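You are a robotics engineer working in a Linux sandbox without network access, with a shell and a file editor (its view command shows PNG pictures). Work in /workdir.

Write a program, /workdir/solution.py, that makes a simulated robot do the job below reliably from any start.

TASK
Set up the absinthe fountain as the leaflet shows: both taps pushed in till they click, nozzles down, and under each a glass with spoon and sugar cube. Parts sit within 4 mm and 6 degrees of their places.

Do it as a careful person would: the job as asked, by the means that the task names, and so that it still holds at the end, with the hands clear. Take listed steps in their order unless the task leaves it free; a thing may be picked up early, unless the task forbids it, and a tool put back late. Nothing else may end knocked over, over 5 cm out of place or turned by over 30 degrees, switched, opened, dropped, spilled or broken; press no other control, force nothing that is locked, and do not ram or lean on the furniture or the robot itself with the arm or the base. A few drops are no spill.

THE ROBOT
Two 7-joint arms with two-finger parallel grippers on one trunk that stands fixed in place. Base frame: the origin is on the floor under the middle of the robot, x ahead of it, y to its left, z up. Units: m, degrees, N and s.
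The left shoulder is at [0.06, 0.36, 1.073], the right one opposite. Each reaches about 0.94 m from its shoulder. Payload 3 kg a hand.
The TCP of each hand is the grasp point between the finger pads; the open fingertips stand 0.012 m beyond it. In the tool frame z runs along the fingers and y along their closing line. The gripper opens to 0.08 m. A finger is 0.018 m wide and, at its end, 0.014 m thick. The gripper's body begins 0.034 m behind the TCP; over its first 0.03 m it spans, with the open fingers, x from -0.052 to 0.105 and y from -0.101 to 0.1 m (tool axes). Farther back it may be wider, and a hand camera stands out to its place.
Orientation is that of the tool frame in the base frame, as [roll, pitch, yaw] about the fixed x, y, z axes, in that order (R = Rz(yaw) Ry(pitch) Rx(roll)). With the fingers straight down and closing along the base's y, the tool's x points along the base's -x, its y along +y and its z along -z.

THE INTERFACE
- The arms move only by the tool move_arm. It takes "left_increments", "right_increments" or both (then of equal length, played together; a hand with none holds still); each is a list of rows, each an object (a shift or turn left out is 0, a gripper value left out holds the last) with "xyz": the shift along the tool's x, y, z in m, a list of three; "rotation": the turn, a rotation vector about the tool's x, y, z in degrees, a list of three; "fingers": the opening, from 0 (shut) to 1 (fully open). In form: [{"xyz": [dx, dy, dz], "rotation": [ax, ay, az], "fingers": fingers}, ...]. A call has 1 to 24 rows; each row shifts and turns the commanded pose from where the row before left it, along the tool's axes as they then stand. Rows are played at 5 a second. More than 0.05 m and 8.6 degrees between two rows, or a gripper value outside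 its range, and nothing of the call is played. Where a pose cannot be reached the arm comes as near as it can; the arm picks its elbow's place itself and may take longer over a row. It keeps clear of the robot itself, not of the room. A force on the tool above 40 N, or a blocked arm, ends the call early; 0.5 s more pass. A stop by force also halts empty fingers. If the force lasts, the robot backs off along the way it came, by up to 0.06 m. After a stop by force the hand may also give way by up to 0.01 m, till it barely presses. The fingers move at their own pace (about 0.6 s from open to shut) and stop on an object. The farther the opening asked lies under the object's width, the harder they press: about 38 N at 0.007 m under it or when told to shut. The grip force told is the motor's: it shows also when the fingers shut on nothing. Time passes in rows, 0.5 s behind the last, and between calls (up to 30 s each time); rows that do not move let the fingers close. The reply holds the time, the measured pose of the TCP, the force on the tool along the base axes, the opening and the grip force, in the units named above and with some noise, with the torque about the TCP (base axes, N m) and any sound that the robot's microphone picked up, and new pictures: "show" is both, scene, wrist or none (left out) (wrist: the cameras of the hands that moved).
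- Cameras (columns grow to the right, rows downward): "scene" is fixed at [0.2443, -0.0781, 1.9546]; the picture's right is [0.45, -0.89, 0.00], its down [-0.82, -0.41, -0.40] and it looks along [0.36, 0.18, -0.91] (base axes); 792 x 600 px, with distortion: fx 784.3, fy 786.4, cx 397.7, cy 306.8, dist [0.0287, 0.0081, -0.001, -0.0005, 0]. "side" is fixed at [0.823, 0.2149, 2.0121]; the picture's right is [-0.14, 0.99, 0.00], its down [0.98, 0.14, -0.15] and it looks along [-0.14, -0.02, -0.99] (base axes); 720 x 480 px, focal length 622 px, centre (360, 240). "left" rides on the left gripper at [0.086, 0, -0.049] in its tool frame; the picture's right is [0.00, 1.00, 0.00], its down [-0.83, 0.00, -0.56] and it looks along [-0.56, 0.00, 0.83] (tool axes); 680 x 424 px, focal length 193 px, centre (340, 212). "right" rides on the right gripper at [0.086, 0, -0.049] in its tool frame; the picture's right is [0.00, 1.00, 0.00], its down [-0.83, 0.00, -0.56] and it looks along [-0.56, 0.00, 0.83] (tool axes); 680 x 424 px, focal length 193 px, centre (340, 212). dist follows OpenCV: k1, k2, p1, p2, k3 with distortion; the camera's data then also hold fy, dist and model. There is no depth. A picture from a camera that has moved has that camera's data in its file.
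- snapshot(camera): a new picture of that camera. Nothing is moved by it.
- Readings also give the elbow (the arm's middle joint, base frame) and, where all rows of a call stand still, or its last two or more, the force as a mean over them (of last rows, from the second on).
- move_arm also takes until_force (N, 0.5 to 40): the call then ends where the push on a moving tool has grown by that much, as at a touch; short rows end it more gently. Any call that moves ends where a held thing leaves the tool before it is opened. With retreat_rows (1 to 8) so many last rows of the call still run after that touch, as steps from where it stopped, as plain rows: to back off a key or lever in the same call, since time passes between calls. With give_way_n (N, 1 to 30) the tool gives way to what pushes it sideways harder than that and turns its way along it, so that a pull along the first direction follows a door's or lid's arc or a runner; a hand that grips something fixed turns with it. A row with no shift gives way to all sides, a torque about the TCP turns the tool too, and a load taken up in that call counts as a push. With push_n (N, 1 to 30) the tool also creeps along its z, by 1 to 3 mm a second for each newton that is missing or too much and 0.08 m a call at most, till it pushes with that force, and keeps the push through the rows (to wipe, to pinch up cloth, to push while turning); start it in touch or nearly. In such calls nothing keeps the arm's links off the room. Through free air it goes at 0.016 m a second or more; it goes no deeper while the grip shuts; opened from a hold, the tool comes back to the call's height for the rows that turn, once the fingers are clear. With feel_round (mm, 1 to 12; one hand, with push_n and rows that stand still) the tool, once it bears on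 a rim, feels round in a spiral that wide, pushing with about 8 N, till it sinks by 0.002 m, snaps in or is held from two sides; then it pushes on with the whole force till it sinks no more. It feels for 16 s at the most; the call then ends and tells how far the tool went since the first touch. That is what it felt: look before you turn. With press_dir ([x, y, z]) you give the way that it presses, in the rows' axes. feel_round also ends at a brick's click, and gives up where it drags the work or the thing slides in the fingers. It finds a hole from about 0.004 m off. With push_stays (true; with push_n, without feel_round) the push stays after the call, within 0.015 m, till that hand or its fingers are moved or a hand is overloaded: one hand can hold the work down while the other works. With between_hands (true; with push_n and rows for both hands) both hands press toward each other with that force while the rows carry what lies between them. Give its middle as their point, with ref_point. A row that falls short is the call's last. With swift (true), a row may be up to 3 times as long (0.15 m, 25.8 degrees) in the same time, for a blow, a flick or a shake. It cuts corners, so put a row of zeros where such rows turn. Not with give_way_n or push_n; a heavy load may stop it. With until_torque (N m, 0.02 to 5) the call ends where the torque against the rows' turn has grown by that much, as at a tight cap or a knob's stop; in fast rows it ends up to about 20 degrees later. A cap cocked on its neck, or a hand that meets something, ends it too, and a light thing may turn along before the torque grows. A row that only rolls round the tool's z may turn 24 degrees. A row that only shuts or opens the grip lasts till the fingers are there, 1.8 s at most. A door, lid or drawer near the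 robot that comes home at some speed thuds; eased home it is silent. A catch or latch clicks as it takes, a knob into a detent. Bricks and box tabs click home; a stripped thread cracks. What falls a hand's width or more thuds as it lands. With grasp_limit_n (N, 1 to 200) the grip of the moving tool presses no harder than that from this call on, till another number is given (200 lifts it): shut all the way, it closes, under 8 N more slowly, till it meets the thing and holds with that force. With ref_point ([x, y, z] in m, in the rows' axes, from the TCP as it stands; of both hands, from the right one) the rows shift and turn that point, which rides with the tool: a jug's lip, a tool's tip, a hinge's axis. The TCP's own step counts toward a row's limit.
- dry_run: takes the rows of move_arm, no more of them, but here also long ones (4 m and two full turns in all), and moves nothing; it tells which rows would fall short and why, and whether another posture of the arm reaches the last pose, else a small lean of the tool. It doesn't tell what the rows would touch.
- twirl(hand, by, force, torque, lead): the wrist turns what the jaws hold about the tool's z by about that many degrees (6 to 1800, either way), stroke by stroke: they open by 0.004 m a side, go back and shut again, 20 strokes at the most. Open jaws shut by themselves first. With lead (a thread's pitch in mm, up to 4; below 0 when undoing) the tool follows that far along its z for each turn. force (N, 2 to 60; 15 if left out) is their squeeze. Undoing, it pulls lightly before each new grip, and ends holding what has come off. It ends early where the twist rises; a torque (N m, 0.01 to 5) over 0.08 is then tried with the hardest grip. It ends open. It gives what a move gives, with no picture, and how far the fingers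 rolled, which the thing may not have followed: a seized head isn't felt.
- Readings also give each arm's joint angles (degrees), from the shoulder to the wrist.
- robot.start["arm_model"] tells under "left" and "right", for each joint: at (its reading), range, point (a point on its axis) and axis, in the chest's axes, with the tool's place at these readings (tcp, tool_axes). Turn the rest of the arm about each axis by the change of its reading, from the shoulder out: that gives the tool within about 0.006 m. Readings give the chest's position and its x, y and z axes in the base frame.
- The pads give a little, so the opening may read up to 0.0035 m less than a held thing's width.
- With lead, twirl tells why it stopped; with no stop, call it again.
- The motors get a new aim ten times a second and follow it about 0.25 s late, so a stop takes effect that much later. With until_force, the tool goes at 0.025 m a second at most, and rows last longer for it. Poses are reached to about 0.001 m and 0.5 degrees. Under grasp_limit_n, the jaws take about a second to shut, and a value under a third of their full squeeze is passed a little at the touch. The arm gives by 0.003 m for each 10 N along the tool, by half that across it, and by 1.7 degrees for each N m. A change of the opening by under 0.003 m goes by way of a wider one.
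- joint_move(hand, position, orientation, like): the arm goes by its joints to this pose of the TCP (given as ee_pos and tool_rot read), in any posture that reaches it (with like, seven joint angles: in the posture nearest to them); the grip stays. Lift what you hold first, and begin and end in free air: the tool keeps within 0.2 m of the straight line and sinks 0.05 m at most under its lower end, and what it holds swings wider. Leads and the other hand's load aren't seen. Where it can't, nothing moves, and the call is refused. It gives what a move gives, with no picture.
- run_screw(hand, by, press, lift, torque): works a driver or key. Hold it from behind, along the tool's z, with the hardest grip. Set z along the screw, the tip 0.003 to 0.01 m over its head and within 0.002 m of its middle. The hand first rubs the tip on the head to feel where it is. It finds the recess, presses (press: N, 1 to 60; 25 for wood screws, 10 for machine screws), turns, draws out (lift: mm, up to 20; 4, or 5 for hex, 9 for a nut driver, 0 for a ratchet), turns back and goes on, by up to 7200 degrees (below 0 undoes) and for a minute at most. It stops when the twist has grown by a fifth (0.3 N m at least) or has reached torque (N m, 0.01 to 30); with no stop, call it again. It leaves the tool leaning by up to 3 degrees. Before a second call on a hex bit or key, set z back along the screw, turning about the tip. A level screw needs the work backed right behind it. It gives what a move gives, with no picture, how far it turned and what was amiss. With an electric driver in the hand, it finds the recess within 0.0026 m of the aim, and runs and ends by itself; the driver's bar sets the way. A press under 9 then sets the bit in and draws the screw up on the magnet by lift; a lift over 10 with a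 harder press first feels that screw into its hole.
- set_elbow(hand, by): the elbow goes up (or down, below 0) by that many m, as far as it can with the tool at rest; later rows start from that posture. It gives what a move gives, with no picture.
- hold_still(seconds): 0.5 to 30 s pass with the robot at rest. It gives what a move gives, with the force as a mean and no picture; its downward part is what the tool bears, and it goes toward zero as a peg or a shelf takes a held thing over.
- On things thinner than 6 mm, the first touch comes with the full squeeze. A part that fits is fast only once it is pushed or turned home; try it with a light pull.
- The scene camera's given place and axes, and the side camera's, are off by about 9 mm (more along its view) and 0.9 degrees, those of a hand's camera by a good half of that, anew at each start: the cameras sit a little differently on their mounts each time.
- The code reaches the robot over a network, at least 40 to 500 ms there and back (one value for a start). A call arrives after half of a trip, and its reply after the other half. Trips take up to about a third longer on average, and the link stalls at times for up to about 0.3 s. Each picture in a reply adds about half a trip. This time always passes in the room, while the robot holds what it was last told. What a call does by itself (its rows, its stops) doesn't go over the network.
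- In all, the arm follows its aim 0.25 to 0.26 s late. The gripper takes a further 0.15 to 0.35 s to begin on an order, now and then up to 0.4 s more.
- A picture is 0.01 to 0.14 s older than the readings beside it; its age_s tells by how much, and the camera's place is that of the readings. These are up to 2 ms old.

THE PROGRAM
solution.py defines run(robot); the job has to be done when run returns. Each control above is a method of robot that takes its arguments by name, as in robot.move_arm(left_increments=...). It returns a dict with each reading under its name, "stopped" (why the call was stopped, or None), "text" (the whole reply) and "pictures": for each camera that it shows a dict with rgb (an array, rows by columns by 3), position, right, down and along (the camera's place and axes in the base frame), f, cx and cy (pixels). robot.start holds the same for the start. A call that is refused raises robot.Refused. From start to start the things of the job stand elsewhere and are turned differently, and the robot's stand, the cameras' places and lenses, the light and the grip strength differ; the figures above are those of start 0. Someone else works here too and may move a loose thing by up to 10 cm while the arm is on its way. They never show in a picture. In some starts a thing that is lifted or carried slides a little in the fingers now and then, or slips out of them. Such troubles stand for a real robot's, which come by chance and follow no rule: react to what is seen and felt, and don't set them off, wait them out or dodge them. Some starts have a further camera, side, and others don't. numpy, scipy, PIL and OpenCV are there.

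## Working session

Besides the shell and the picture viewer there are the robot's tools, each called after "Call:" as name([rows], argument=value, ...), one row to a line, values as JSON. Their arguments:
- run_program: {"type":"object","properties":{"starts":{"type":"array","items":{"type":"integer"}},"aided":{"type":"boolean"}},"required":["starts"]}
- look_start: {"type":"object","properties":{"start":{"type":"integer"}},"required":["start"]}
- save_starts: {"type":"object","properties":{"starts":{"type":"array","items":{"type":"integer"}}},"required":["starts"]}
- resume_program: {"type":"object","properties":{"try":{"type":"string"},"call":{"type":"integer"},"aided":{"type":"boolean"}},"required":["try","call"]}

Start 0 reads:
t: 0.0
left_ee_pos: [0.3912, 0.3425, 1.0225]
left_tool_rot: [180.0, 0.0, -180.0]
left_force: [-0.6, -0.8, -0.5]
left_wrist_torque: [-0.01, 0.01, -0.01]
left_grip_width: 0.08
left_grasp_force: 0.0
left_joint angles: [-1.5, -36.4, 4.6, 160.4, 3.3, 56.0, 0.4]
left_elbow: [-0.062, 0.3481, 1.3742]
right_ee_pos: [0.4237, -0.5697, 1.0528]
right_tool_rot: [-180.0, 0.0, -180.0]
right_force: [-0.5, 0.1, 0.8]
right_wrist_torque: [0.0, -0.04, 0.02]
right_grip_width: 0.0798
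right_grasp_force: 0.0
right_joint angles: [-30.3, -21.0, 0.3, 143.6, 0.1, 57.3, -30.1]
right_elbow: [0.0259, -0.3427, 1.397]
chest position: [0.0002, 0.0, 1.0729]
chest axes: [[1.0, 0.0, 0.0], [0.0, 1.0, 0.0], [0.0, 0.0, 1.0]]
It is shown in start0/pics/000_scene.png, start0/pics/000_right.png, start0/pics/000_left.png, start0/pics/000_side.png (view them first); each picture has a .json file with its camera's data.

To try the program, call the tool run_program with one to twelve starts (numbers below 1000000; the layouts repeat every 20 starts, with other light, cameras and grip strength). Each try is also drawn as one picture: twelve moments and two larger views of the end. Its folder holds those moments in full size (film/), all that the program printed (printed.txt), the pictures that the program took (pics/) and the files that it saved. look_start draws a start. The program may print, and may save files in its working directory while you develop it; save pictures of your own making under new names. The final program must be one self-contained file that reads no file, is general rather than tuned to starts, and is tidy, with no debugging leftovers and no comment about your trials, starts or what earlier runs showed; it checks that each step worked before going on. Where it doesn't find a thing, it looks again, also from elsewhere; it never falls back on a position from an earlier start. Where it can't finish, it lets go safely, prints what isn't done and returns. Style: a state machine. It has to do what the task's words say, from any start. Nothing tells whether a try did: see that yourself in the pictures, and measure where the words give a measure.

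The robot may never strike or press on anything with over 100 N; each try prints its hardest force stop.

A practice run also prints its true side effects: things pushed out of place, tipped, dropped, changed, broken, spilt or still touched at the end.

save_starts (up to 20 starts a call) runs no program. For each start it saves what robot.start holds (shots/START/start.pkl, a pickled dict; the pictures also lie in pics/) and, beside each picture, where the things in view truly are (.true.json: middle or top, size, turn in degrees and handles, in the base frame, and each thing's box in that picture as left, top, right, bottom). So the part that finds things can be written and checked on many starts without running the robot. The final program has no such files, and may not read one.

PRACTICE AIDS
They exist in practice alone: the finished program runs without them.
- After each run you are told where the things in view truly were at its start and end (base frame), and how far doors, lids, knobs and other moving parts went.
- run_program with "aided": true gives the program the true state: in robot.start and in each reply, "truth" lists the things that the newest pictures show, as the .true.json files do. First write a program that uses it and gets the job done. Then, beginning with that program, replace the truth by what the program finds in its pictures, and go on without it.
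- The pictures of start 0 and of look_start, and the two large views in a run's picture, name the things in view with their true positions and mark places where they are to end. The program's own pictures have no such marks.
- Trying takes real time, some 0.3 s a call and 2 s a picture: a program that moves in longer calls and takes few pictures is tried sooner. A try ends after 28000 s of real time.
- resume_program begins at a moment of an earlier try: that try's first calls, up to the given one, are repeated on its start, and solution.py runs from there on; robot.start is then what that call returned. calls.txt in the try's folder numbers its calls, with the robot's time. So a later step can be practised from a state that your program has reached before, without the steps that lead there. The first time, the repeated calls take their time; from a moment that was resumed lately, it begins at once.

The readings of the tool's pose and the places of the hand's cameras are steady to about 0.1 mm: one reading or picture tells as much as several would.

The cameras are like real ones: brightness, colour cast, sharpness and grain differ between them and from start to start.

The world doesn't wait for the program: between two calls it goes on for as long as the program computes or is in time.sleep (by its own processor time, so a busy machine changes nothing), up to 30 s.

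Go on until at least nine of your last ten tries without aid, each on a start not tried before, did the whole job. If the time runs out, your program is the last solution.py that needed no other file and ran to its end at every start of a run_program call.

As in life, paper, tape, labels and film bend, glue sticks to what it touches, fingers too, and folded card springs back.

```bash
cd /workdir; ls -laR . | head -50; cat start0/pics/*.json; nproc; free -g
```

```text
.:
total 16
drwxr-xr-x  4 agent agent 4096 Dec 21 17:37 .
drwxr-xr-x 22 root  root  4096 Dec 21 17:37 ..
drwxr-xr-x  2 agent agent 4096 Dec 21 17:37 pics
drwxr-xr-x  3 agent agent 4096 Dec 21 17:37 start0

./pics:
total 8
drwxr-xr-x 2 agent agent 4096 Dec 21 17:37 .
drwxr-xr-x 4 agent agent 4096 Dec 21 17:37 ..

./start0:
total 12
drwxr-xr-x 3 agent agent 4096 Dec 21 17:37 .
drwxr-xr-x 4 agent agent 4096 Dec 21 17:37 ..
drwxr-xr-x 2 agent agent 4096 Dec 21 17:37 pics

./start0/pics:
total 1760
drwxr-xr-x 2 agent agent   4096 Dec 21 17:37 .
drwxr-xr-x 3 agent agent   4096 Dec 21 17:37 ..
-rw-r--r-- 1 agent agent    189 Jan  1  1970 000_left.json
-rw-r--r-- 1 agent agent 353569 Jan  1  1970 000_left.png
-rw-r--r-- 1 agent agent    198 Jan  1  1970 000_right.json
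-rw-r--r-- 1 agent agent 354386 Jan  1  1970 000_right.png
-rw-r--r-- 1 agent agent    276 Jan  1  1970 000_scene.json
-rw-r--r-- 1 agent agent 614777 Jan  1  1970 000_scene.png
-rw-r--r-- 1 agent agent    197 Jan  1  1970 000_side.json
-rw-r--r-- 1 agent agent 444360 Jan  1  1970 000_side.png
{"position": [0.305, 0.3422, 1.0717], "right": [-0.0001, 1.0, -0.0], "down": [0.8273, 0.0001, 0.5617], "along": [0.5617, 0.0, -0.8273], "f": 192.6, "cx": 340.0, "cy": 212.0, "age_s": 0.043}{"position": [0.3375, -0.5705, 1.1026], "right": [0.0001, 1.0, -0.0001], "down": [0.8273, -0.0001, 0.5618], "along": [0.5618, -0.0001, -0.8273], "f": 192.6, "cx": 340.0, "cy": 212.0, "age_s": 0.021}{"position": [0.2443, -0.0781, 1.9546], "right": [0.4471, -0.8945, 0.0], "down": [-0.8179, -0.4088, -0.4048], "along": [0.3621, 0.181, -0.9144], "f": 784.3, "cx": 397.7, "cy": 306.8, "fy": 786.4, "dist": [0.0287, 0.0081, -0.001, -0.0005, 0], "model": "radial", "age_s": 0.095}{"position": [0.823, 0.2149, 2.0121], "right": [-0.1381, 0.9904, 0.0], "down": [0.9798, 0.1366, -0.1462], "along": [-0.1448, -0.0202, -0.9893], "f": 622.3, "cx": 360.0, "cy": 240.0, "age_s": 0.114}2
               total        used        free      shared  buff/cache   available
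Mem:               3           0           3           0           0           3
Swap:              0           0           0
```

View /workdir/start0/pics/000_scene.png

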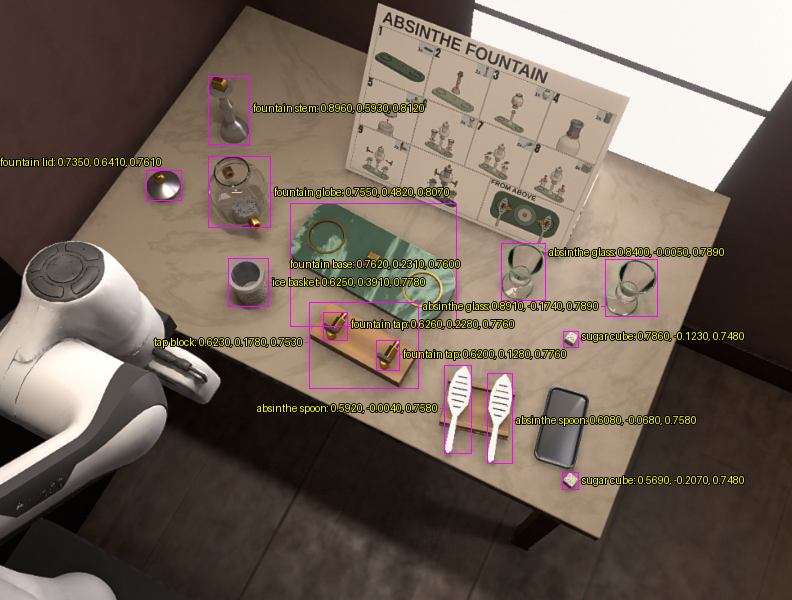

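View /workdir/start0/pics/000_side.png

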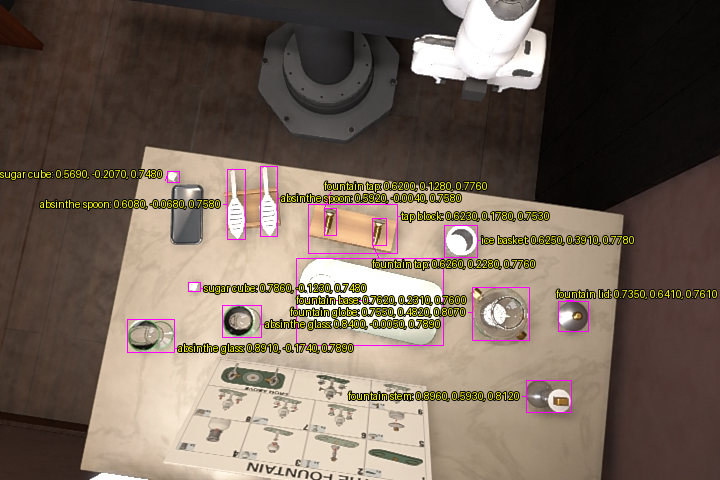

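View /workdir/start0/pics/000_left.png

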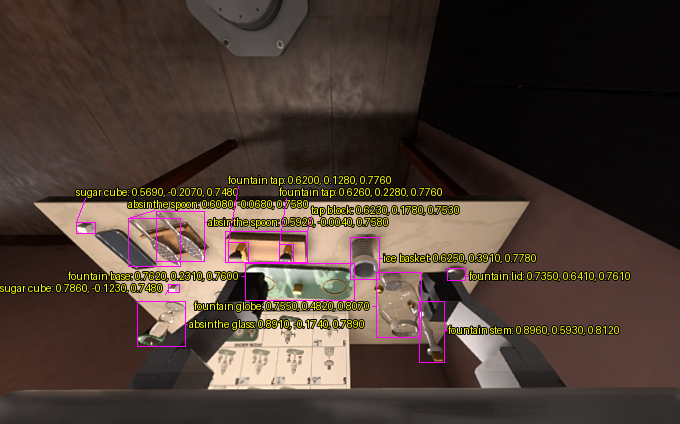

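View /workdir/start0/pics/000_right.png

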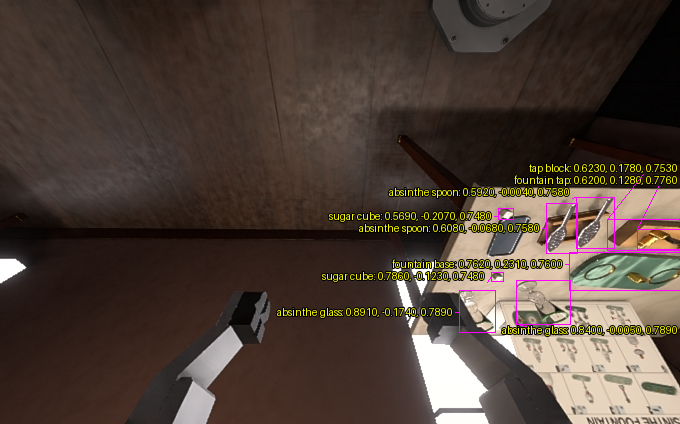

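Call:
save_starts(starts=[0,1,2,3,4,5,6,7,8,9,10,11,12,13,14,15,16,17,18,19])

```text
shots/0: start.pkl, pics/000_scene.true.json, pics/000_right.true.json, pics/000_left.true.json, pics/000_side.true.json
shots/1: start.pkl, pics/000_scene.true.json, pics/000_right.true.json, pics/000_left.true.json, pics/000_side.true.json
shots/2: start.pkl, pics/000_scene.true.json, pics/000_right.true.json, pics/000_left.true.json, pics/000_side.true.json
shots/3: start.pkl, pics/000_scene.true.json, pics/000_right.true.json, pics/000_left.true.json, pics/000_side.true.json
shots/4: start.pkl, pics/000_scene.true.json, pics/000_right.true.json, pics/000_left.true.json, pics/000_side.true.json
shots/5: start.pkl, pics/000_scene.true.json, pics/000_right.true.json, pics/000_left.true.json, pics/000_side.true.json
shots/6: start.pkl, pics/000_scene.true.json, pics/000_right.true.json, pics/000_left.true.json, pics/000_side.true.json
shots/7: start.pkl, pics/000_scene.true.json, pics/000_right.true.json, pics/000_left.true.json, pics/000_side.true.json
shots/8: start.pkl, pics/000_scene.true.json, pics/000_right.true.json, pics/000_left.true.json, pics/000_side.true.json
shots/9: start.pkl, pics/000_scene.true.json, pics/000_right.true.json, pics/000_left.true.json, pics/000_side.true.json
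shots/10: start.pkl, pics/000_scene.true.json, pics/000_right.true.json, pics/000_left.true.json, pics/000_side.true.json
shots/11: start.pkl, pics/000_scene.true.json, pics/000_right.true.json, pics/000_left.true.json, pics/000_side.true.json
shots/12: start.pkl, pics/000_scene.true.json, pics/000_right.true.json, pics/000_left.true.json, pics/000_side.true.json
shots/13: start.pkl, pics/000_scene.true.json, pics/000_right.true.json, pics/000_left.true.json, pics/000_side.true.json
shots/14: start.pkl, pics/000_scene.true.json, pics/000_right.true.json, pics/000_left.true.json, pics/000_side.true.json
shots/15: start.pkl, pics/000_scene.true.json, pics/000_right.true.json, pics/000_left.true.json, pics/000_side.true.json
shots/16: start.pkl, pics/000_scene.true.json, pics/000_right.true.json, pics/000_left.true.json, pics/000_side.true.json
shots/17: start.pkl, pics/000_scene.true.json, pics/000_right.true.json, pics/000_left.true.json, pics/000_side.true.json
shots/18: start.pkl, pics/000_scene.true.json, pics/000_right.true.json, pics/000_left.true.json, pics/000_side.true.json
shots/19: start.pkl, pics/000_scene.true.json, pics/000_right.true.json, pics/000_left.true.json, pics/000_side.true.json
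```

```bash
cd /workdir; ls shots/0 shots/0/pics; cat shots/0/pics/000_scene.true.json; python3 -c "
import pickle
s=pickle.load(open('shots/0/start.pkl','rb'))
for k,v in s.items():
    if k=='pictures': print({c:{a:(b.shape if a=='rgb' else b) for a,b in p.items()} for c,p in v.items()})
    else: print(k,v)
"; python3 -V; pip list 2>/dev/null; which gcc g++ cc
```

```text
shots/0:
pics
start.pkl

shots/0/pics:
000_left.json
000_left.png
000_left.true.json
000_right.json
000_right.png
000_right.true.json
000_scene.json
000_scene.png
000_scene.true.json
000_side.json
000_side.png
000_side.true.json
{"time_s": 0.0, "things": [{"name": "fountain base", "centre": [0.762, 0.231, 0.76], "size": [0.29, 0.13, 0.04], "yaw": -95.0, "tilt": 0, "foot_top_z": [0.74, 0.78], "box": [290, 203, 456, 326]}, {"name": "fountain stem", "centre": [0.896, 0.593, 0.812], "size": [0.054, 0.054, 0.145], "yaw": 95.0, "tilt": 0, "foot_top_z": [0.74, 0.885], "box": [208, 76, 249, 144]}, {"name": "fountain globe", "centre": [0.755, 0.482, 0.807], "size": [0.1, 0.1, 0.135], "yaw": -126.0, "tilt": 0, "foot_top_z": [0.74, 0.875], "box": [208, 156, 270, 227]}, {"name": "ice basket", "centre": [0.625, 0.391, 0.778], "size": [0.058, 0.057, 0.077], "yaw": -50.0, "tilt": 0, "foot_top_z": [0.74, 0.817], "box": [228, 258, 268, 306]}, {"name": "fountain lid", "centre": [0.735, 0.641, 0.761], "size": [0.06, 0.06, 0.043], "yaw": -140.0, "tilt": 0, "foot_top_z": [0.74, 0.783], "box": [146, 170, 181, 200]}, {"name": "absinthe glass", "centre": [0.84, -0.005, 0.789], "size": [0.06, 0.058, 0.099], "yaw": 127.0, "tilt": 0, "foot_top_z": [0.74, 0.839], "box": [501, 243, 545, 300]}, {"name": "absinthe spoon", "centre": [0.592, -0.004, 0.758], "size": [0.148, 0.035, 0.002], "yaw": -166.0, "tilt": 0, "foot_top_z": [0.757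, 0.759], "box": [444, 365, 471, 453]}, {"name": "sugar cube", "centre": [0.786, -0.123, 0.748], "size": [0.016, 0.016, 0.016], "yaw": -98.0, "tilt": 0, "foot_top_z": [0.74, 0.756], "box": [563, 331, 578, 347]}, {"name": "absinthe glass", "centre": [0.891, -0.174, 0.789], "size": [0.06, 0.058, 0.099], "yaw": 45.0, "tilt": 0, "foot_top_z": [0.74, 0.839], "box": [605, 259, 657, 316]}, {"name": "absinthe spoon", "centre": [0.608, -0.068, 0.758], "size": [0.148, 0.035, 0.002], "yaw": -166.0, "tilt": 0, "foot_top_z": [0.757, 0.759], "box": [487, 373, 512, 463]}, {"name": "sugar cube", "centre": [0.569, -0.207, 0.748], "size": [0.016, 0.016, 0.016], "yaw": -106.0, "tilt": 0, "foot_top_z": [0.74, 0.756], "box": [562, 472, 578, 489]}, {"name": "fountain tap", "centre": [0.626, 0.228, 0.776], "size": [0.024, 0.059, 0.051], "yaw": -93.0, "tilt": 90, "foot_top_z": [0.746, 0.805], "box": [323, 312, 347, 340]}, {"name": "fountain tap", "centre": [0.62, 0.128, 0.776], "size": [0.024, 0.059, 0.051], "yaw": -93.0, "tilt": 90, "foot_top_z": [0.746, 0.805], "box": [376, 340, 399, 370]}, {"name": "tap block", "centre": [0.623, 0.178, 0.753], "size": [0.17, 0.064, 0.026], "yaw": -93.0, "tilt": 0, "foot_top_z": [0.74, 0.766], "box": [309, 302, 418, 388]}]}stopped None
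text t: 0.0
left_ee_pos: [0.3912, 0.3425, 1.0225]
left_tool_rot: [180.0, 0.0, -180.0]
left_force: [-0.6, -0.8, -0.5]
left_wrist_torque: [-0.01, 0.01, -0.01]
left_grip_width: 0.08
left_grasp_force: 0.0
left_joint angles: [-1.5, -36.4, 4.6, 160.4, 3.3, 56.0, 0.4]
left_elbow: [-0.062, 0.3481, 1.3742]
right_ee_pos: [0.4237, -0.5697, 1.0528]
right_tool_rot: [-180.0, 0.0, -180.0]
right_force: [-0.5, 0.1, 0.8]
right_wrist_torque: [0.0, -0.04, 0.02]
right_grip_width: 0.0798
right_grasp_force: 0.0
right_joint angles: [-30.3, -21.0, 0.3, 143.6, 0.1, 57.3, -30.1]
right_elbow: [0.0259, -0.3427, 1.397]
chest position: [0.0002, 0.0, 1.0729]
chest axes: [[1.0, 0.0, 0.0], [0.0, 1.0, 0.0], [0.0, 0.0, 1.0]]
t 0.0
left_ee_pos [0.3912, 0.3425, 1.0225]
left_tool_rot [180.0, 0.0, -180.0]
left_force [-0.6, -0.8, -0.5]
left_wrist_torque [-0.01, 0.01, -0.01]
left_grip_width 0.08
left_grasp_force 0.0
left_joint angles [-1.5, -36.4, 4.6, 160.4, 3.3, 56.0, 0.4]
left_elbow [-0.062, 0.3481, 1.3742]
right_ee_pos [0.4237, -0.5697, 1.0528]
right_tool_rot [-180.0, 0.0, -180.0]
right_force [-0.5, 0.1, 0.8]
right_wrist_torque [0.0, -0.04, 0.02]
right_grip_width 0.0798
right_grasp_force 0.0
right_joint angles [-30.3, -21.0, 0.3, 143.6, 0.1, 57.3, -30.1]
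right_elbow [0.0259, -0.3427, 1.397]
chest position [0.0002, 0.0, 1.0729]
chest axes [[1.0, 0.0, 0.0], [0.0, 1.0, 0.0], [0.0, 0.0, 1.0]]
{'scene': {'position': array([ 0.2443, -0.0781,  1.9546]), 'right': array([ 0.4471, -0.8945,  0.    ]), 'down': array([-0.8179, -0.4088, -0.4048]), 'along': array([ 0.3621,  0.181 , -0.9144]), 'f': 784.3, 'cx': 397.7, 'cy': 306.8, 'fy': 786.4, 'dist': array([ 0.0287,  0.0081, -0.001 , -0.0005,  0.    ]), 'model': 'radial', 'age_s': 0.095, 'rgb': (600, 792, 3)}, 'right': {'position': array([ 0.3375, -0.5705,  1.1026]), 'right': array([ 1.e-04,  1.e+00, -1.e-04]), 'down': array([ 8.273e-01, -1.000e-04,  5.618e-01]), 'along': array([ 5.618e-01, -1.000e-04, -8.273e-01]), 'f': 192.6, 'cx': 340.0, 'cy': 212.0, 'age_s': 0.021, 'rgb': (424, 680, 3)}, 'left': {'position': array([0.305 , 0.3422, 1.0717]), 'right': array([-1.e-04,  1.e+00, -0.e+00]), 'down': array([8.273e-01, 1.000e-04, 5.617e-01]), 'along': array([ 0.5617,  0.    , -0.8273]), 'f': 192.6, 'cx': 340.0, 'cy': 212.0, 'age_s': 0.043, 'rgb': (424, 680, 3)}, 'side': {'position': array([0.823 , 0.2149, 2.0121]), 'right': array([-0.1381,  0.9904,  0.    ]), 'down': array([ 0.9798,  0.1366, -0.1462]), 'along': array([-0.1448, -0.0202, -0.9893]), 'f': 622.3, 'cx': 360.0, 'cy': 240.0, 'age_s': 0.114, 'rgb': (480, 720, 3)}}
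arm_model {'left': {'at': [-1.47, -36.38, 4.58, 160.38, 3.28, 55.95, 0.38], 'range': [[-164.0, 164.0], [-99.0, 99.0], [-164.0, 164.0], [6.0, 174.0], [-164.0, 164.0], [-33.0, 179.0], [-209.0, 119.0]], 'point': [[0.06, 0.36, 0.0], [0.06, 0.36, 0.0], [-0.1274, 0.3552, 0.2544], [-0.061, 0.3503, 0.3032], [0.3033, 0.3431, 0.1565], [0.3033, 0.3431, 0.1565], [0.3913, 0.3425, 0.0495]], 'axis': [[0.0, 0.0, -1.0], [-0.0257, 0.9997, 0.0], [0.5929, 0.0152, -0.8051], [0.0387, 0.9981, 0.0474], [-0.8286, 0.0056, 0.5598], [0.0067, 1.0, 0.0], [0.0, 0.0, 1.0]], 'slides': [False, False, False, False, False, False, False], 'tcp': [0.3913, 0.3425, -0.0505], 'tool_axes': [[-1.0, 0.0, 0.0], [0.0, 1.0, 0.0], [0.0, 0.0, -1.0]]}, 'right': {'at': [-30.25, -20.96, 0.27, 143.61, 0.11, 57.34, -30.06], 'range': [[-164.0, 164.0], [-99.0, 99.0], [-164.0, 164.0], [6.0, 174.0], [-164.0, 164.0], [-33.0, 179.0], [-209.0, 119.0]], 'point': [[0.06, -0.36, 0.0], [0.06, -0.36, 0.0], [-0.0376, -0.3031, 0.2951], [0.0291, -0.3415, 0.3246], [0.3475, -0.5256, 0.1869], [0.3475, -0.5256, 0.1869], [0.4237, -0.5697, 0.0799]], 'axis': [[0.0, 0.0, 1.0], [0.5038, 0.8638, 0.0], [-0.309, 0.1802, 0.9339], [0.5, 0.866, -0.0017], [0.7287, -0.4218, -0.5396], [0.5009, 0.8655, 0.0], [0.0001, -0.0001, -1.0]], 'slides': [False, False, False, False, False, False, False], 'tcp': [0.4237, -0.5697, -0.0201], 'tool_axes': [[-1.0, 0.0, -0.0001], [0.0, 1.0, -0.0001], [0.0001, -0.0001, -1.0]]}}
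Python 3.13.15which: no gcc in (/usr/local/sbin:/usr/local/bin:/usr/sbin:/usr/bin:/sbin:/bin)
which: no g++ in (/usr/local/sbin:/usr/local/bin:/usr/sbin:/usr/bin:/sbin:/bin)
which: no cc in (/usr/local/sbin:/usr/local/bin:/usr/sbin:/usr/bin:/sbin:/bin)
```

```bash
cd /workdir; python3 -c "
import cv2,scipy,numpy,PIL;print(cv2.__version__,scipy.__version__,numpy.__version__,PIL.__version__)
import pkgutil;print([m.name for m in pkgutil.iter_modules() if 'site-packages' in str(m.module_finder)])
import numpy as np
ims=[cv2.imread(f'shots/{i}/pics/000_scene.png') for i in range(20)]
print([i.shape for i in ims])
for k in range(0,20,6):
    t=[cv2.resize(i,(660,500),interpolation=cv2.INTER_AREA) for i in ims[k:k+6]]
    while len(t)<6:t.append(t[0]*0)
    cv2.imwrite(f'/tmp/m{k}.png',np.vstack([np.hstack(t[:3]),np.hstack(t[3:])]))
im=ims[0][0:260,335:640]
cv2.imwrite('/tmp/leaf.png',cv2.resize(im,None,fx=4,fy=4,interpolation=cv2.INTER_CUBIC))
"; ls shots/*/pics/000_side.png
```

```text
4.12.0 1.16.1 2.3.5 12.3.0
['OpenGL', 'PIL', 'absl', 'etils', 'fsspec', 'glfw', 'importlib_resources', 'mujoco', 'numpy', 'scipy', 'typing_extensions', 'zipp']
[(600, 792, 3), (600, 792, 3), (600, 792, 3), (600, 792, 3), (600, 792, 3), (600, 792, 3), (600, 792, 3), (600, 792, 3), (600, 792, 3), (600, 792, 3), (600, 792, 3), (600, 792, 3), (600, 792, 3), (600, 792, 3), (600, 792, 3), (600, 792, 3), (600, 792, 3), (600, 792, 3), (600, 792, 3), (600, 792, 3)]
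shots/0/pics/000_side.png
shots/1/pics/000_side.png
shots/10/pics/000_side.png
shots/11/pics/000_side.png
shots/12/pics/000_side.png
shots/13/pics/000_side.png
shots/14/pics/000_side.png
shots/15/pics/000_side.png
shots/16/pics/000_side.png
shots/17/pics/000_side.png
shots/18/pics/000_side.png
shots/19/pics/000_side.png
shots/2/pics/000_side.png
shots/3/pics/000_side.png
shots/4/pics/000_side.png
shots/5/pics/000_side.png
shots/6/pics/000_side.png
shots/7/pics/000_side.png
shots/8/pics/000_side.png
shots/9/pics/000_side.png
```

View /tmp/leaf.png

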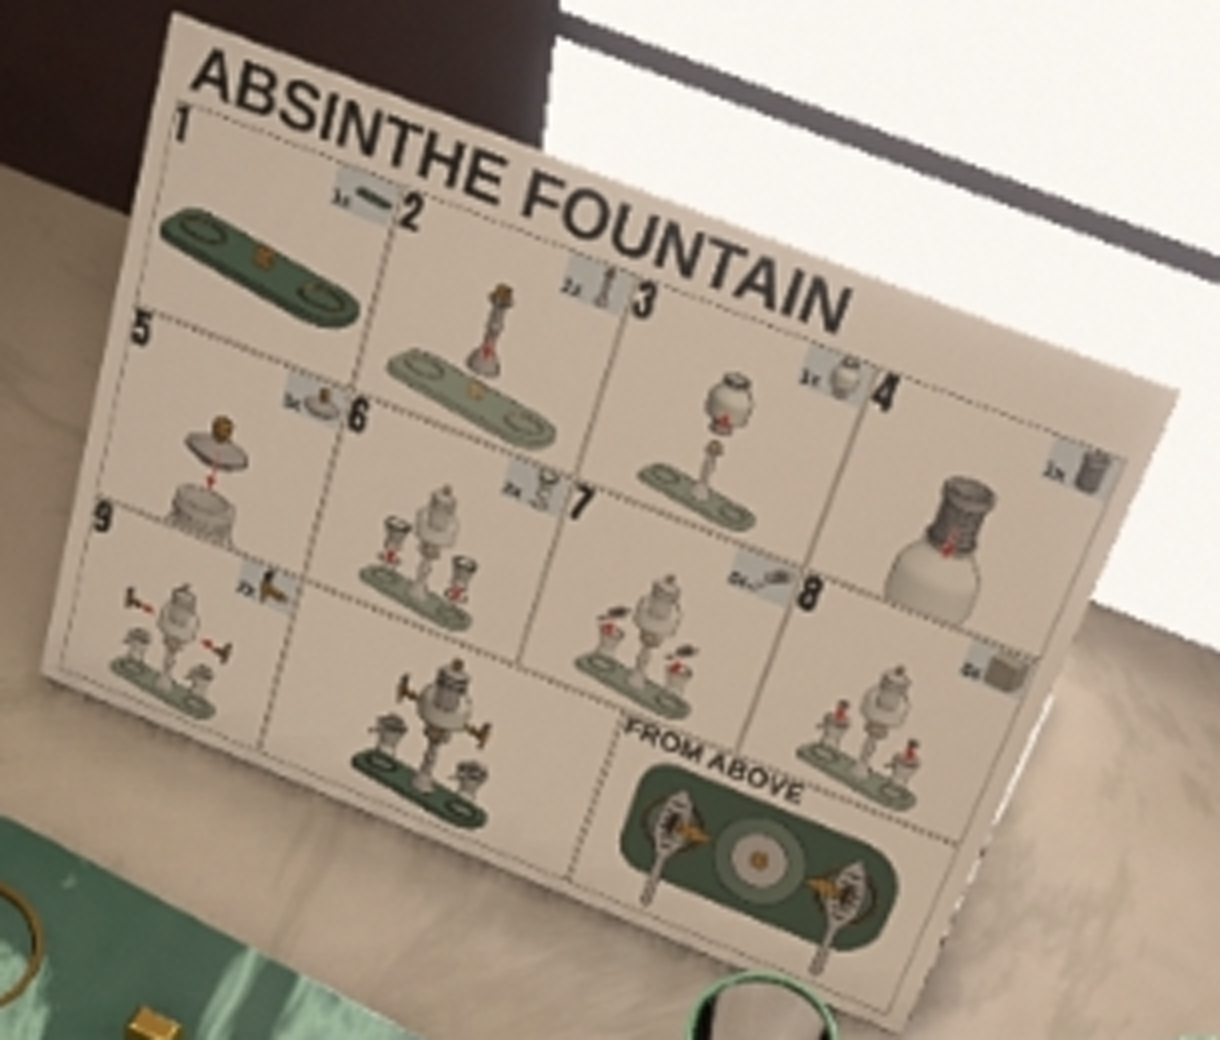

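View /tmp/m0.png

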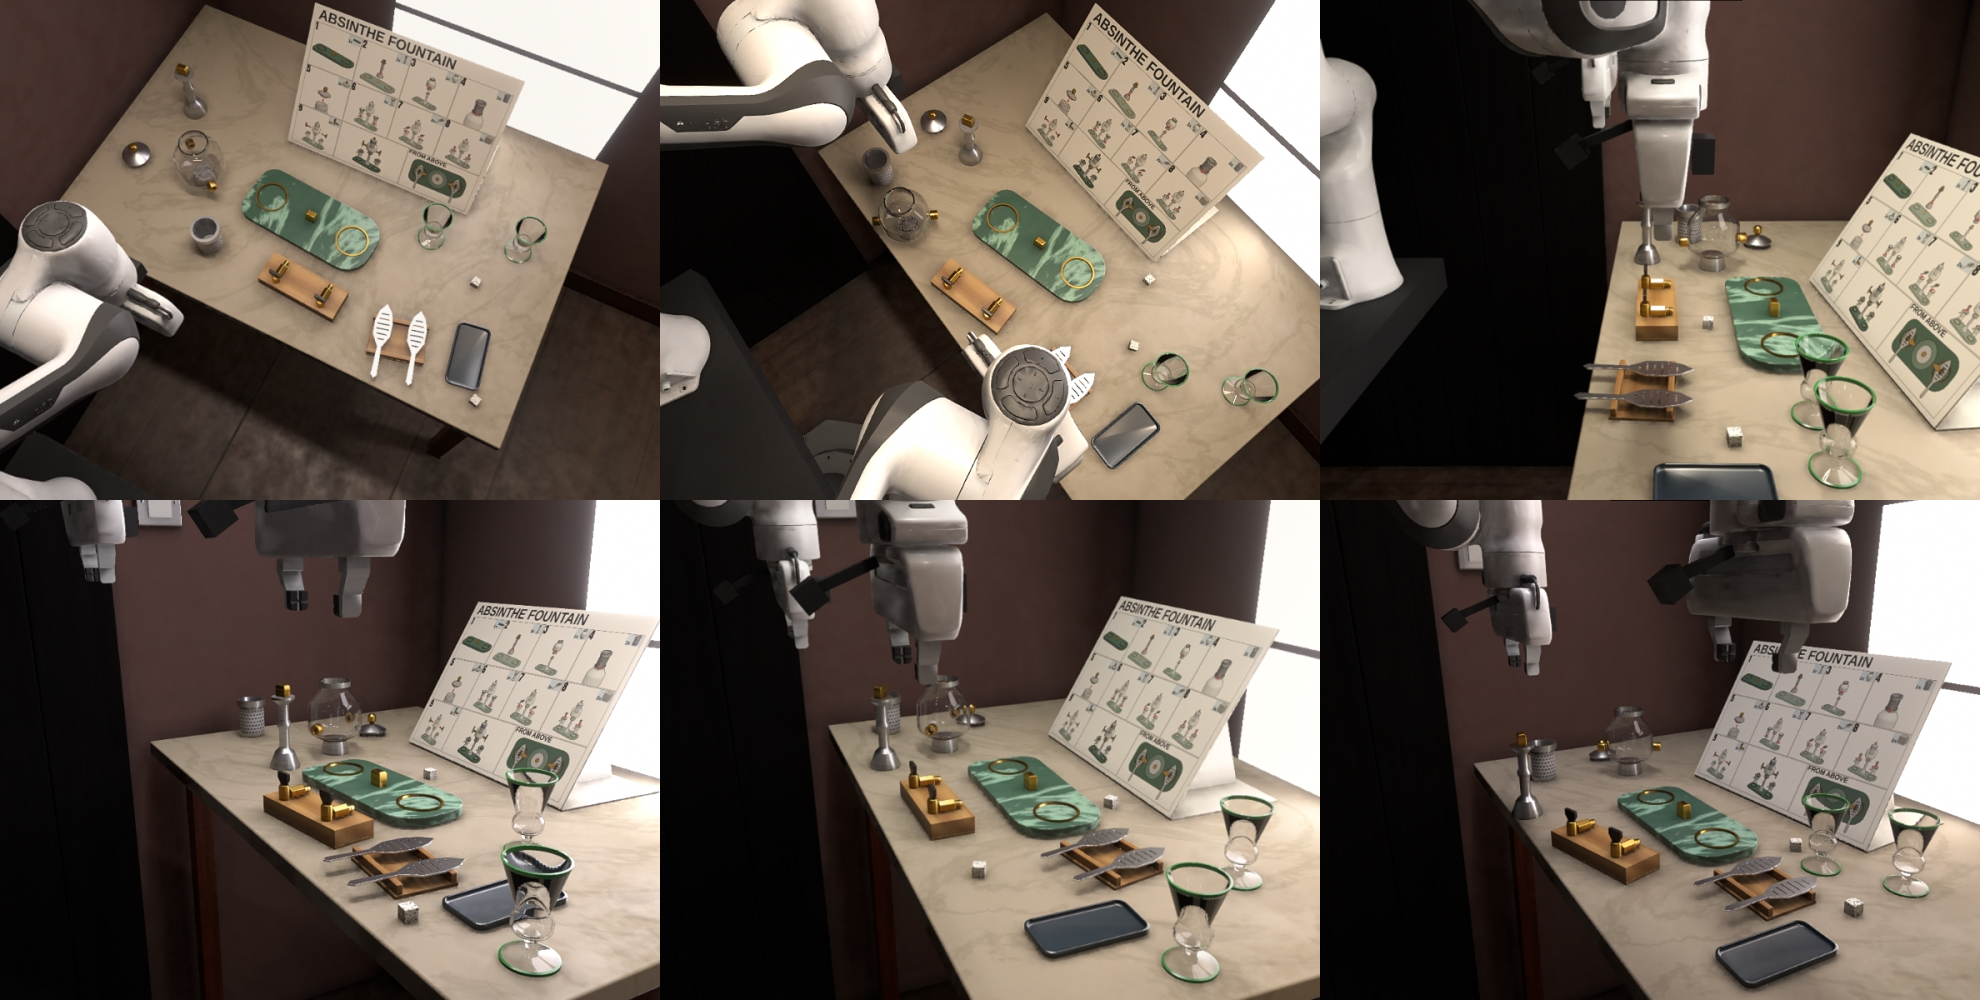

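View /tmp/m6.png

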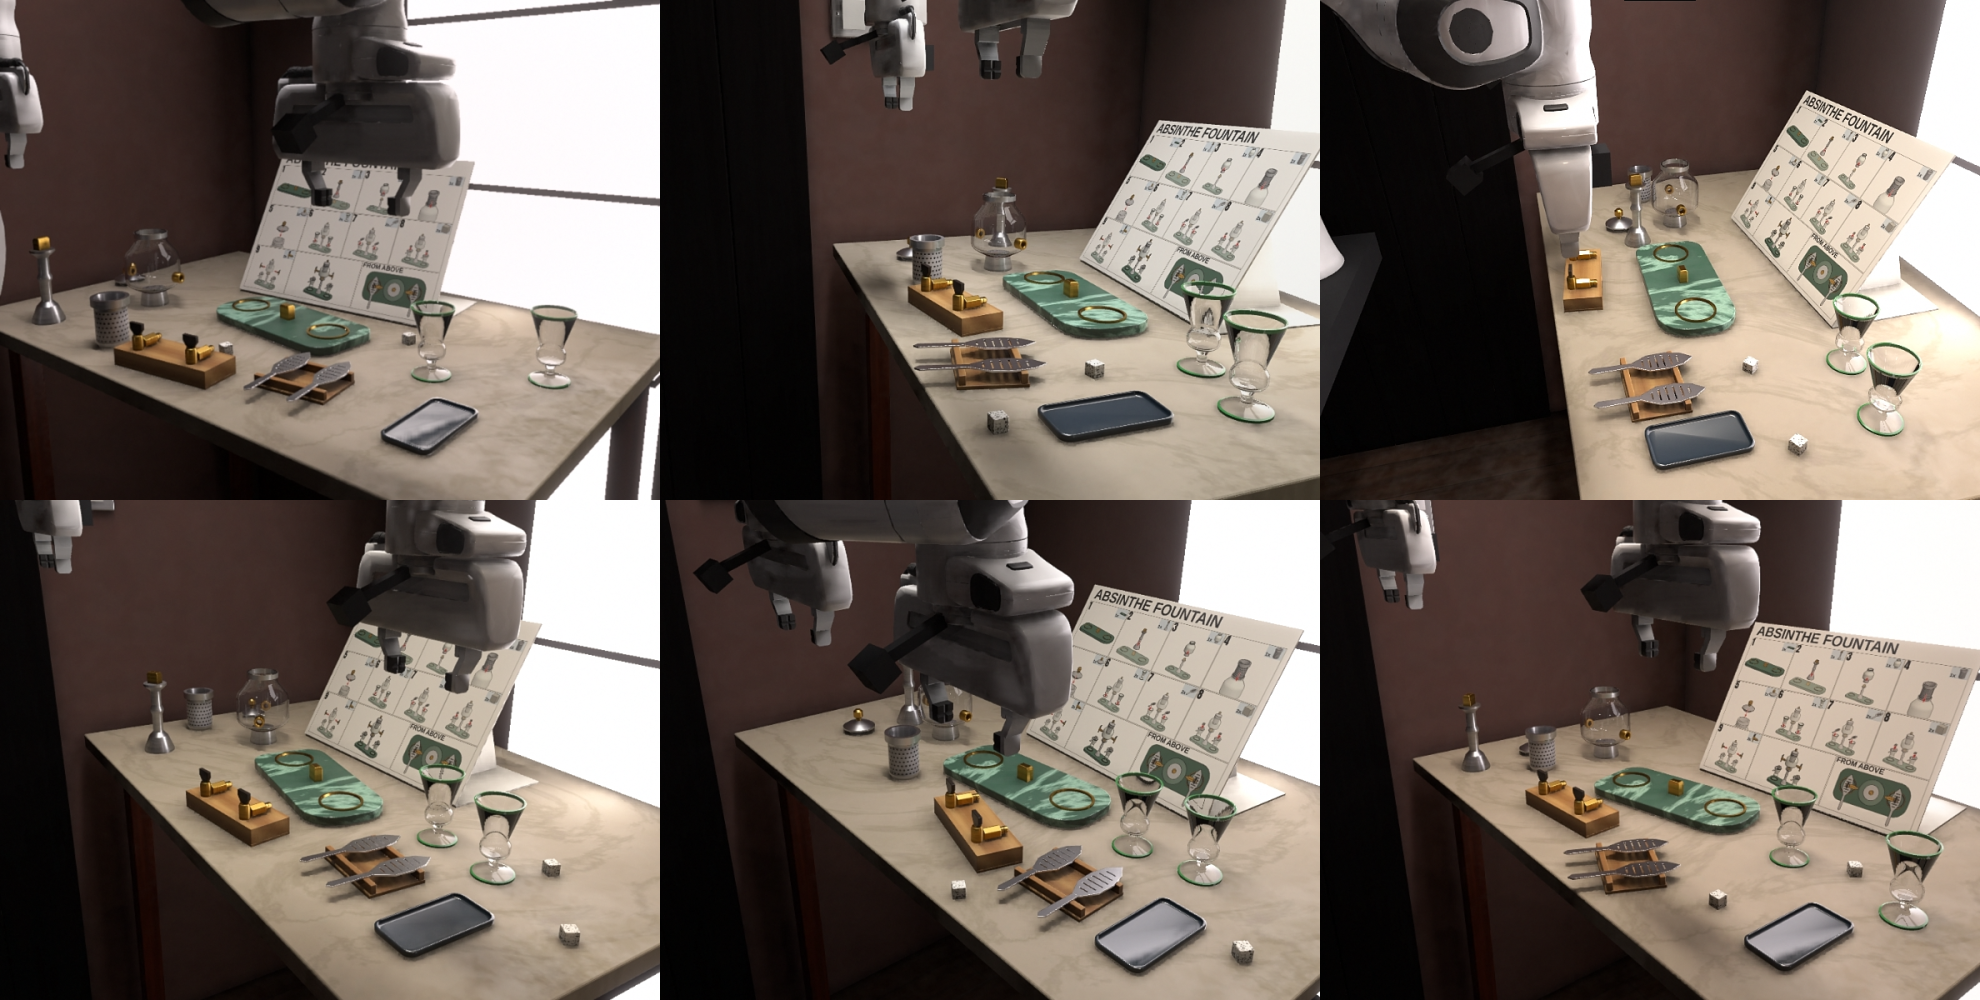

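```bash
cd /workdir; cat > truthlib.py <<'E'
import json,glob,pickle,numpy as np
def things(i):
    out=[]
    for f in sorted(glob.glob(f'/workdir/shots/{i}/pics/000_*.true.json')):
        for t in json.load(open(f))['things']:
            if not any(o['name']==t['name'] and np.linalg.norm(np.array(o['centre'])-t['centre'])<.003 for o in out): out.append(t)
    return sorted(out,key=lambda t:t['name'])
E
python3 -c "
from truthlib import *
for i in range(20):
    T=things(i)
    s=pickle.load(open(f'shots/{i}/start.pkl','rb'))
    print(i,s['chest position'],s['left_ee_pos'],s['right_ee_pos'],s['pictures']['scene']['position'],s['pictures']['side']['position'],s['pictures']['left']['f'],s['pictures']['right']['f'], 'z',T[0]['foot_top_z'][0])
    print('   ',' '.join(f\"{t['name'].split()[-1]}({t['centre'][0]:.2f},{t['centre'][1]:.2f},{t['yaw']:.0f})\" for t in T))
S={}
for i in range(20):
    for t in things(i): S.setdefault(t['name'],set()).add((tuple(t['size']),tuple(t['foot_top_z']),tuple(k for k in t if k not in ('name','centre','size','yaw','tilt','foot_top_z','box'))))
for k,v in S.items(): print(k,v)
"
```

```text
0 [0.0002, 0.0, 1.0729] [0.3912, 0.3425, 1.0225] [0.4237, -0.5697, 1.0528] [ 0.2443 -0.0781  1.9546] [0.823  0.2149 2.0121] 192.6 192.6 z 0.74
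    glass(0.84,-0.01,127) glass(0.89,-0.17,45) spoon(0.59,-0.00,-166) spoon(0.61,-0.07,-166) base(0.76,0.23,-95) globe(0.76,0.48,-126) lid(0.73,0.64,-140) stem(0.90,0.59,95) tap(0.63,0.23,-93) tap(0.62,0.13,-93) basket(0.62,0.39,-50) cube(0.79,-0.12,-98) cube(0.57,-0.21,-106) block(0.62,0.18,-93)
1 [0.0001, -0.0, 1.073] [0.5892, 0.3321, 1.0888] [0.5027, -0.1359, 1.0305] [ 0.4478 -0.162   1.8224] [1.0022 0.2705 2.1511] 192.6 192.6 z 0.74Traceback (most recent call last):
  File "<string>", line 7, in <module>
    print('   ',' '.join(f"{t['name'].split()[-1]}({t['centre'][0]:.2f},{t['centre'][1]:.2f},{t['yaw']:.0f})" for t in T))
                ~~~~~~~~^^^^^^^^^^^^^^^^^^^^^^^^^^^^^^^^^^^^^^^^^^^^^^^^^^^^^^^^^^^^^^^^^^^^^^^^^^^^^^^^^^^^^^^^^^^^^^^^^
  File "<string>", line 7, in <genexpr>
    print('   ',' '.join(f"{t['name'].split()[-1]}({t['centre'][0]:.2f},{t['centre'][1]:.2f},{t['yaw']:.0f})" for t in T))
                                                                                              ~^^^^^^^
KeyError: 'yaw'
```

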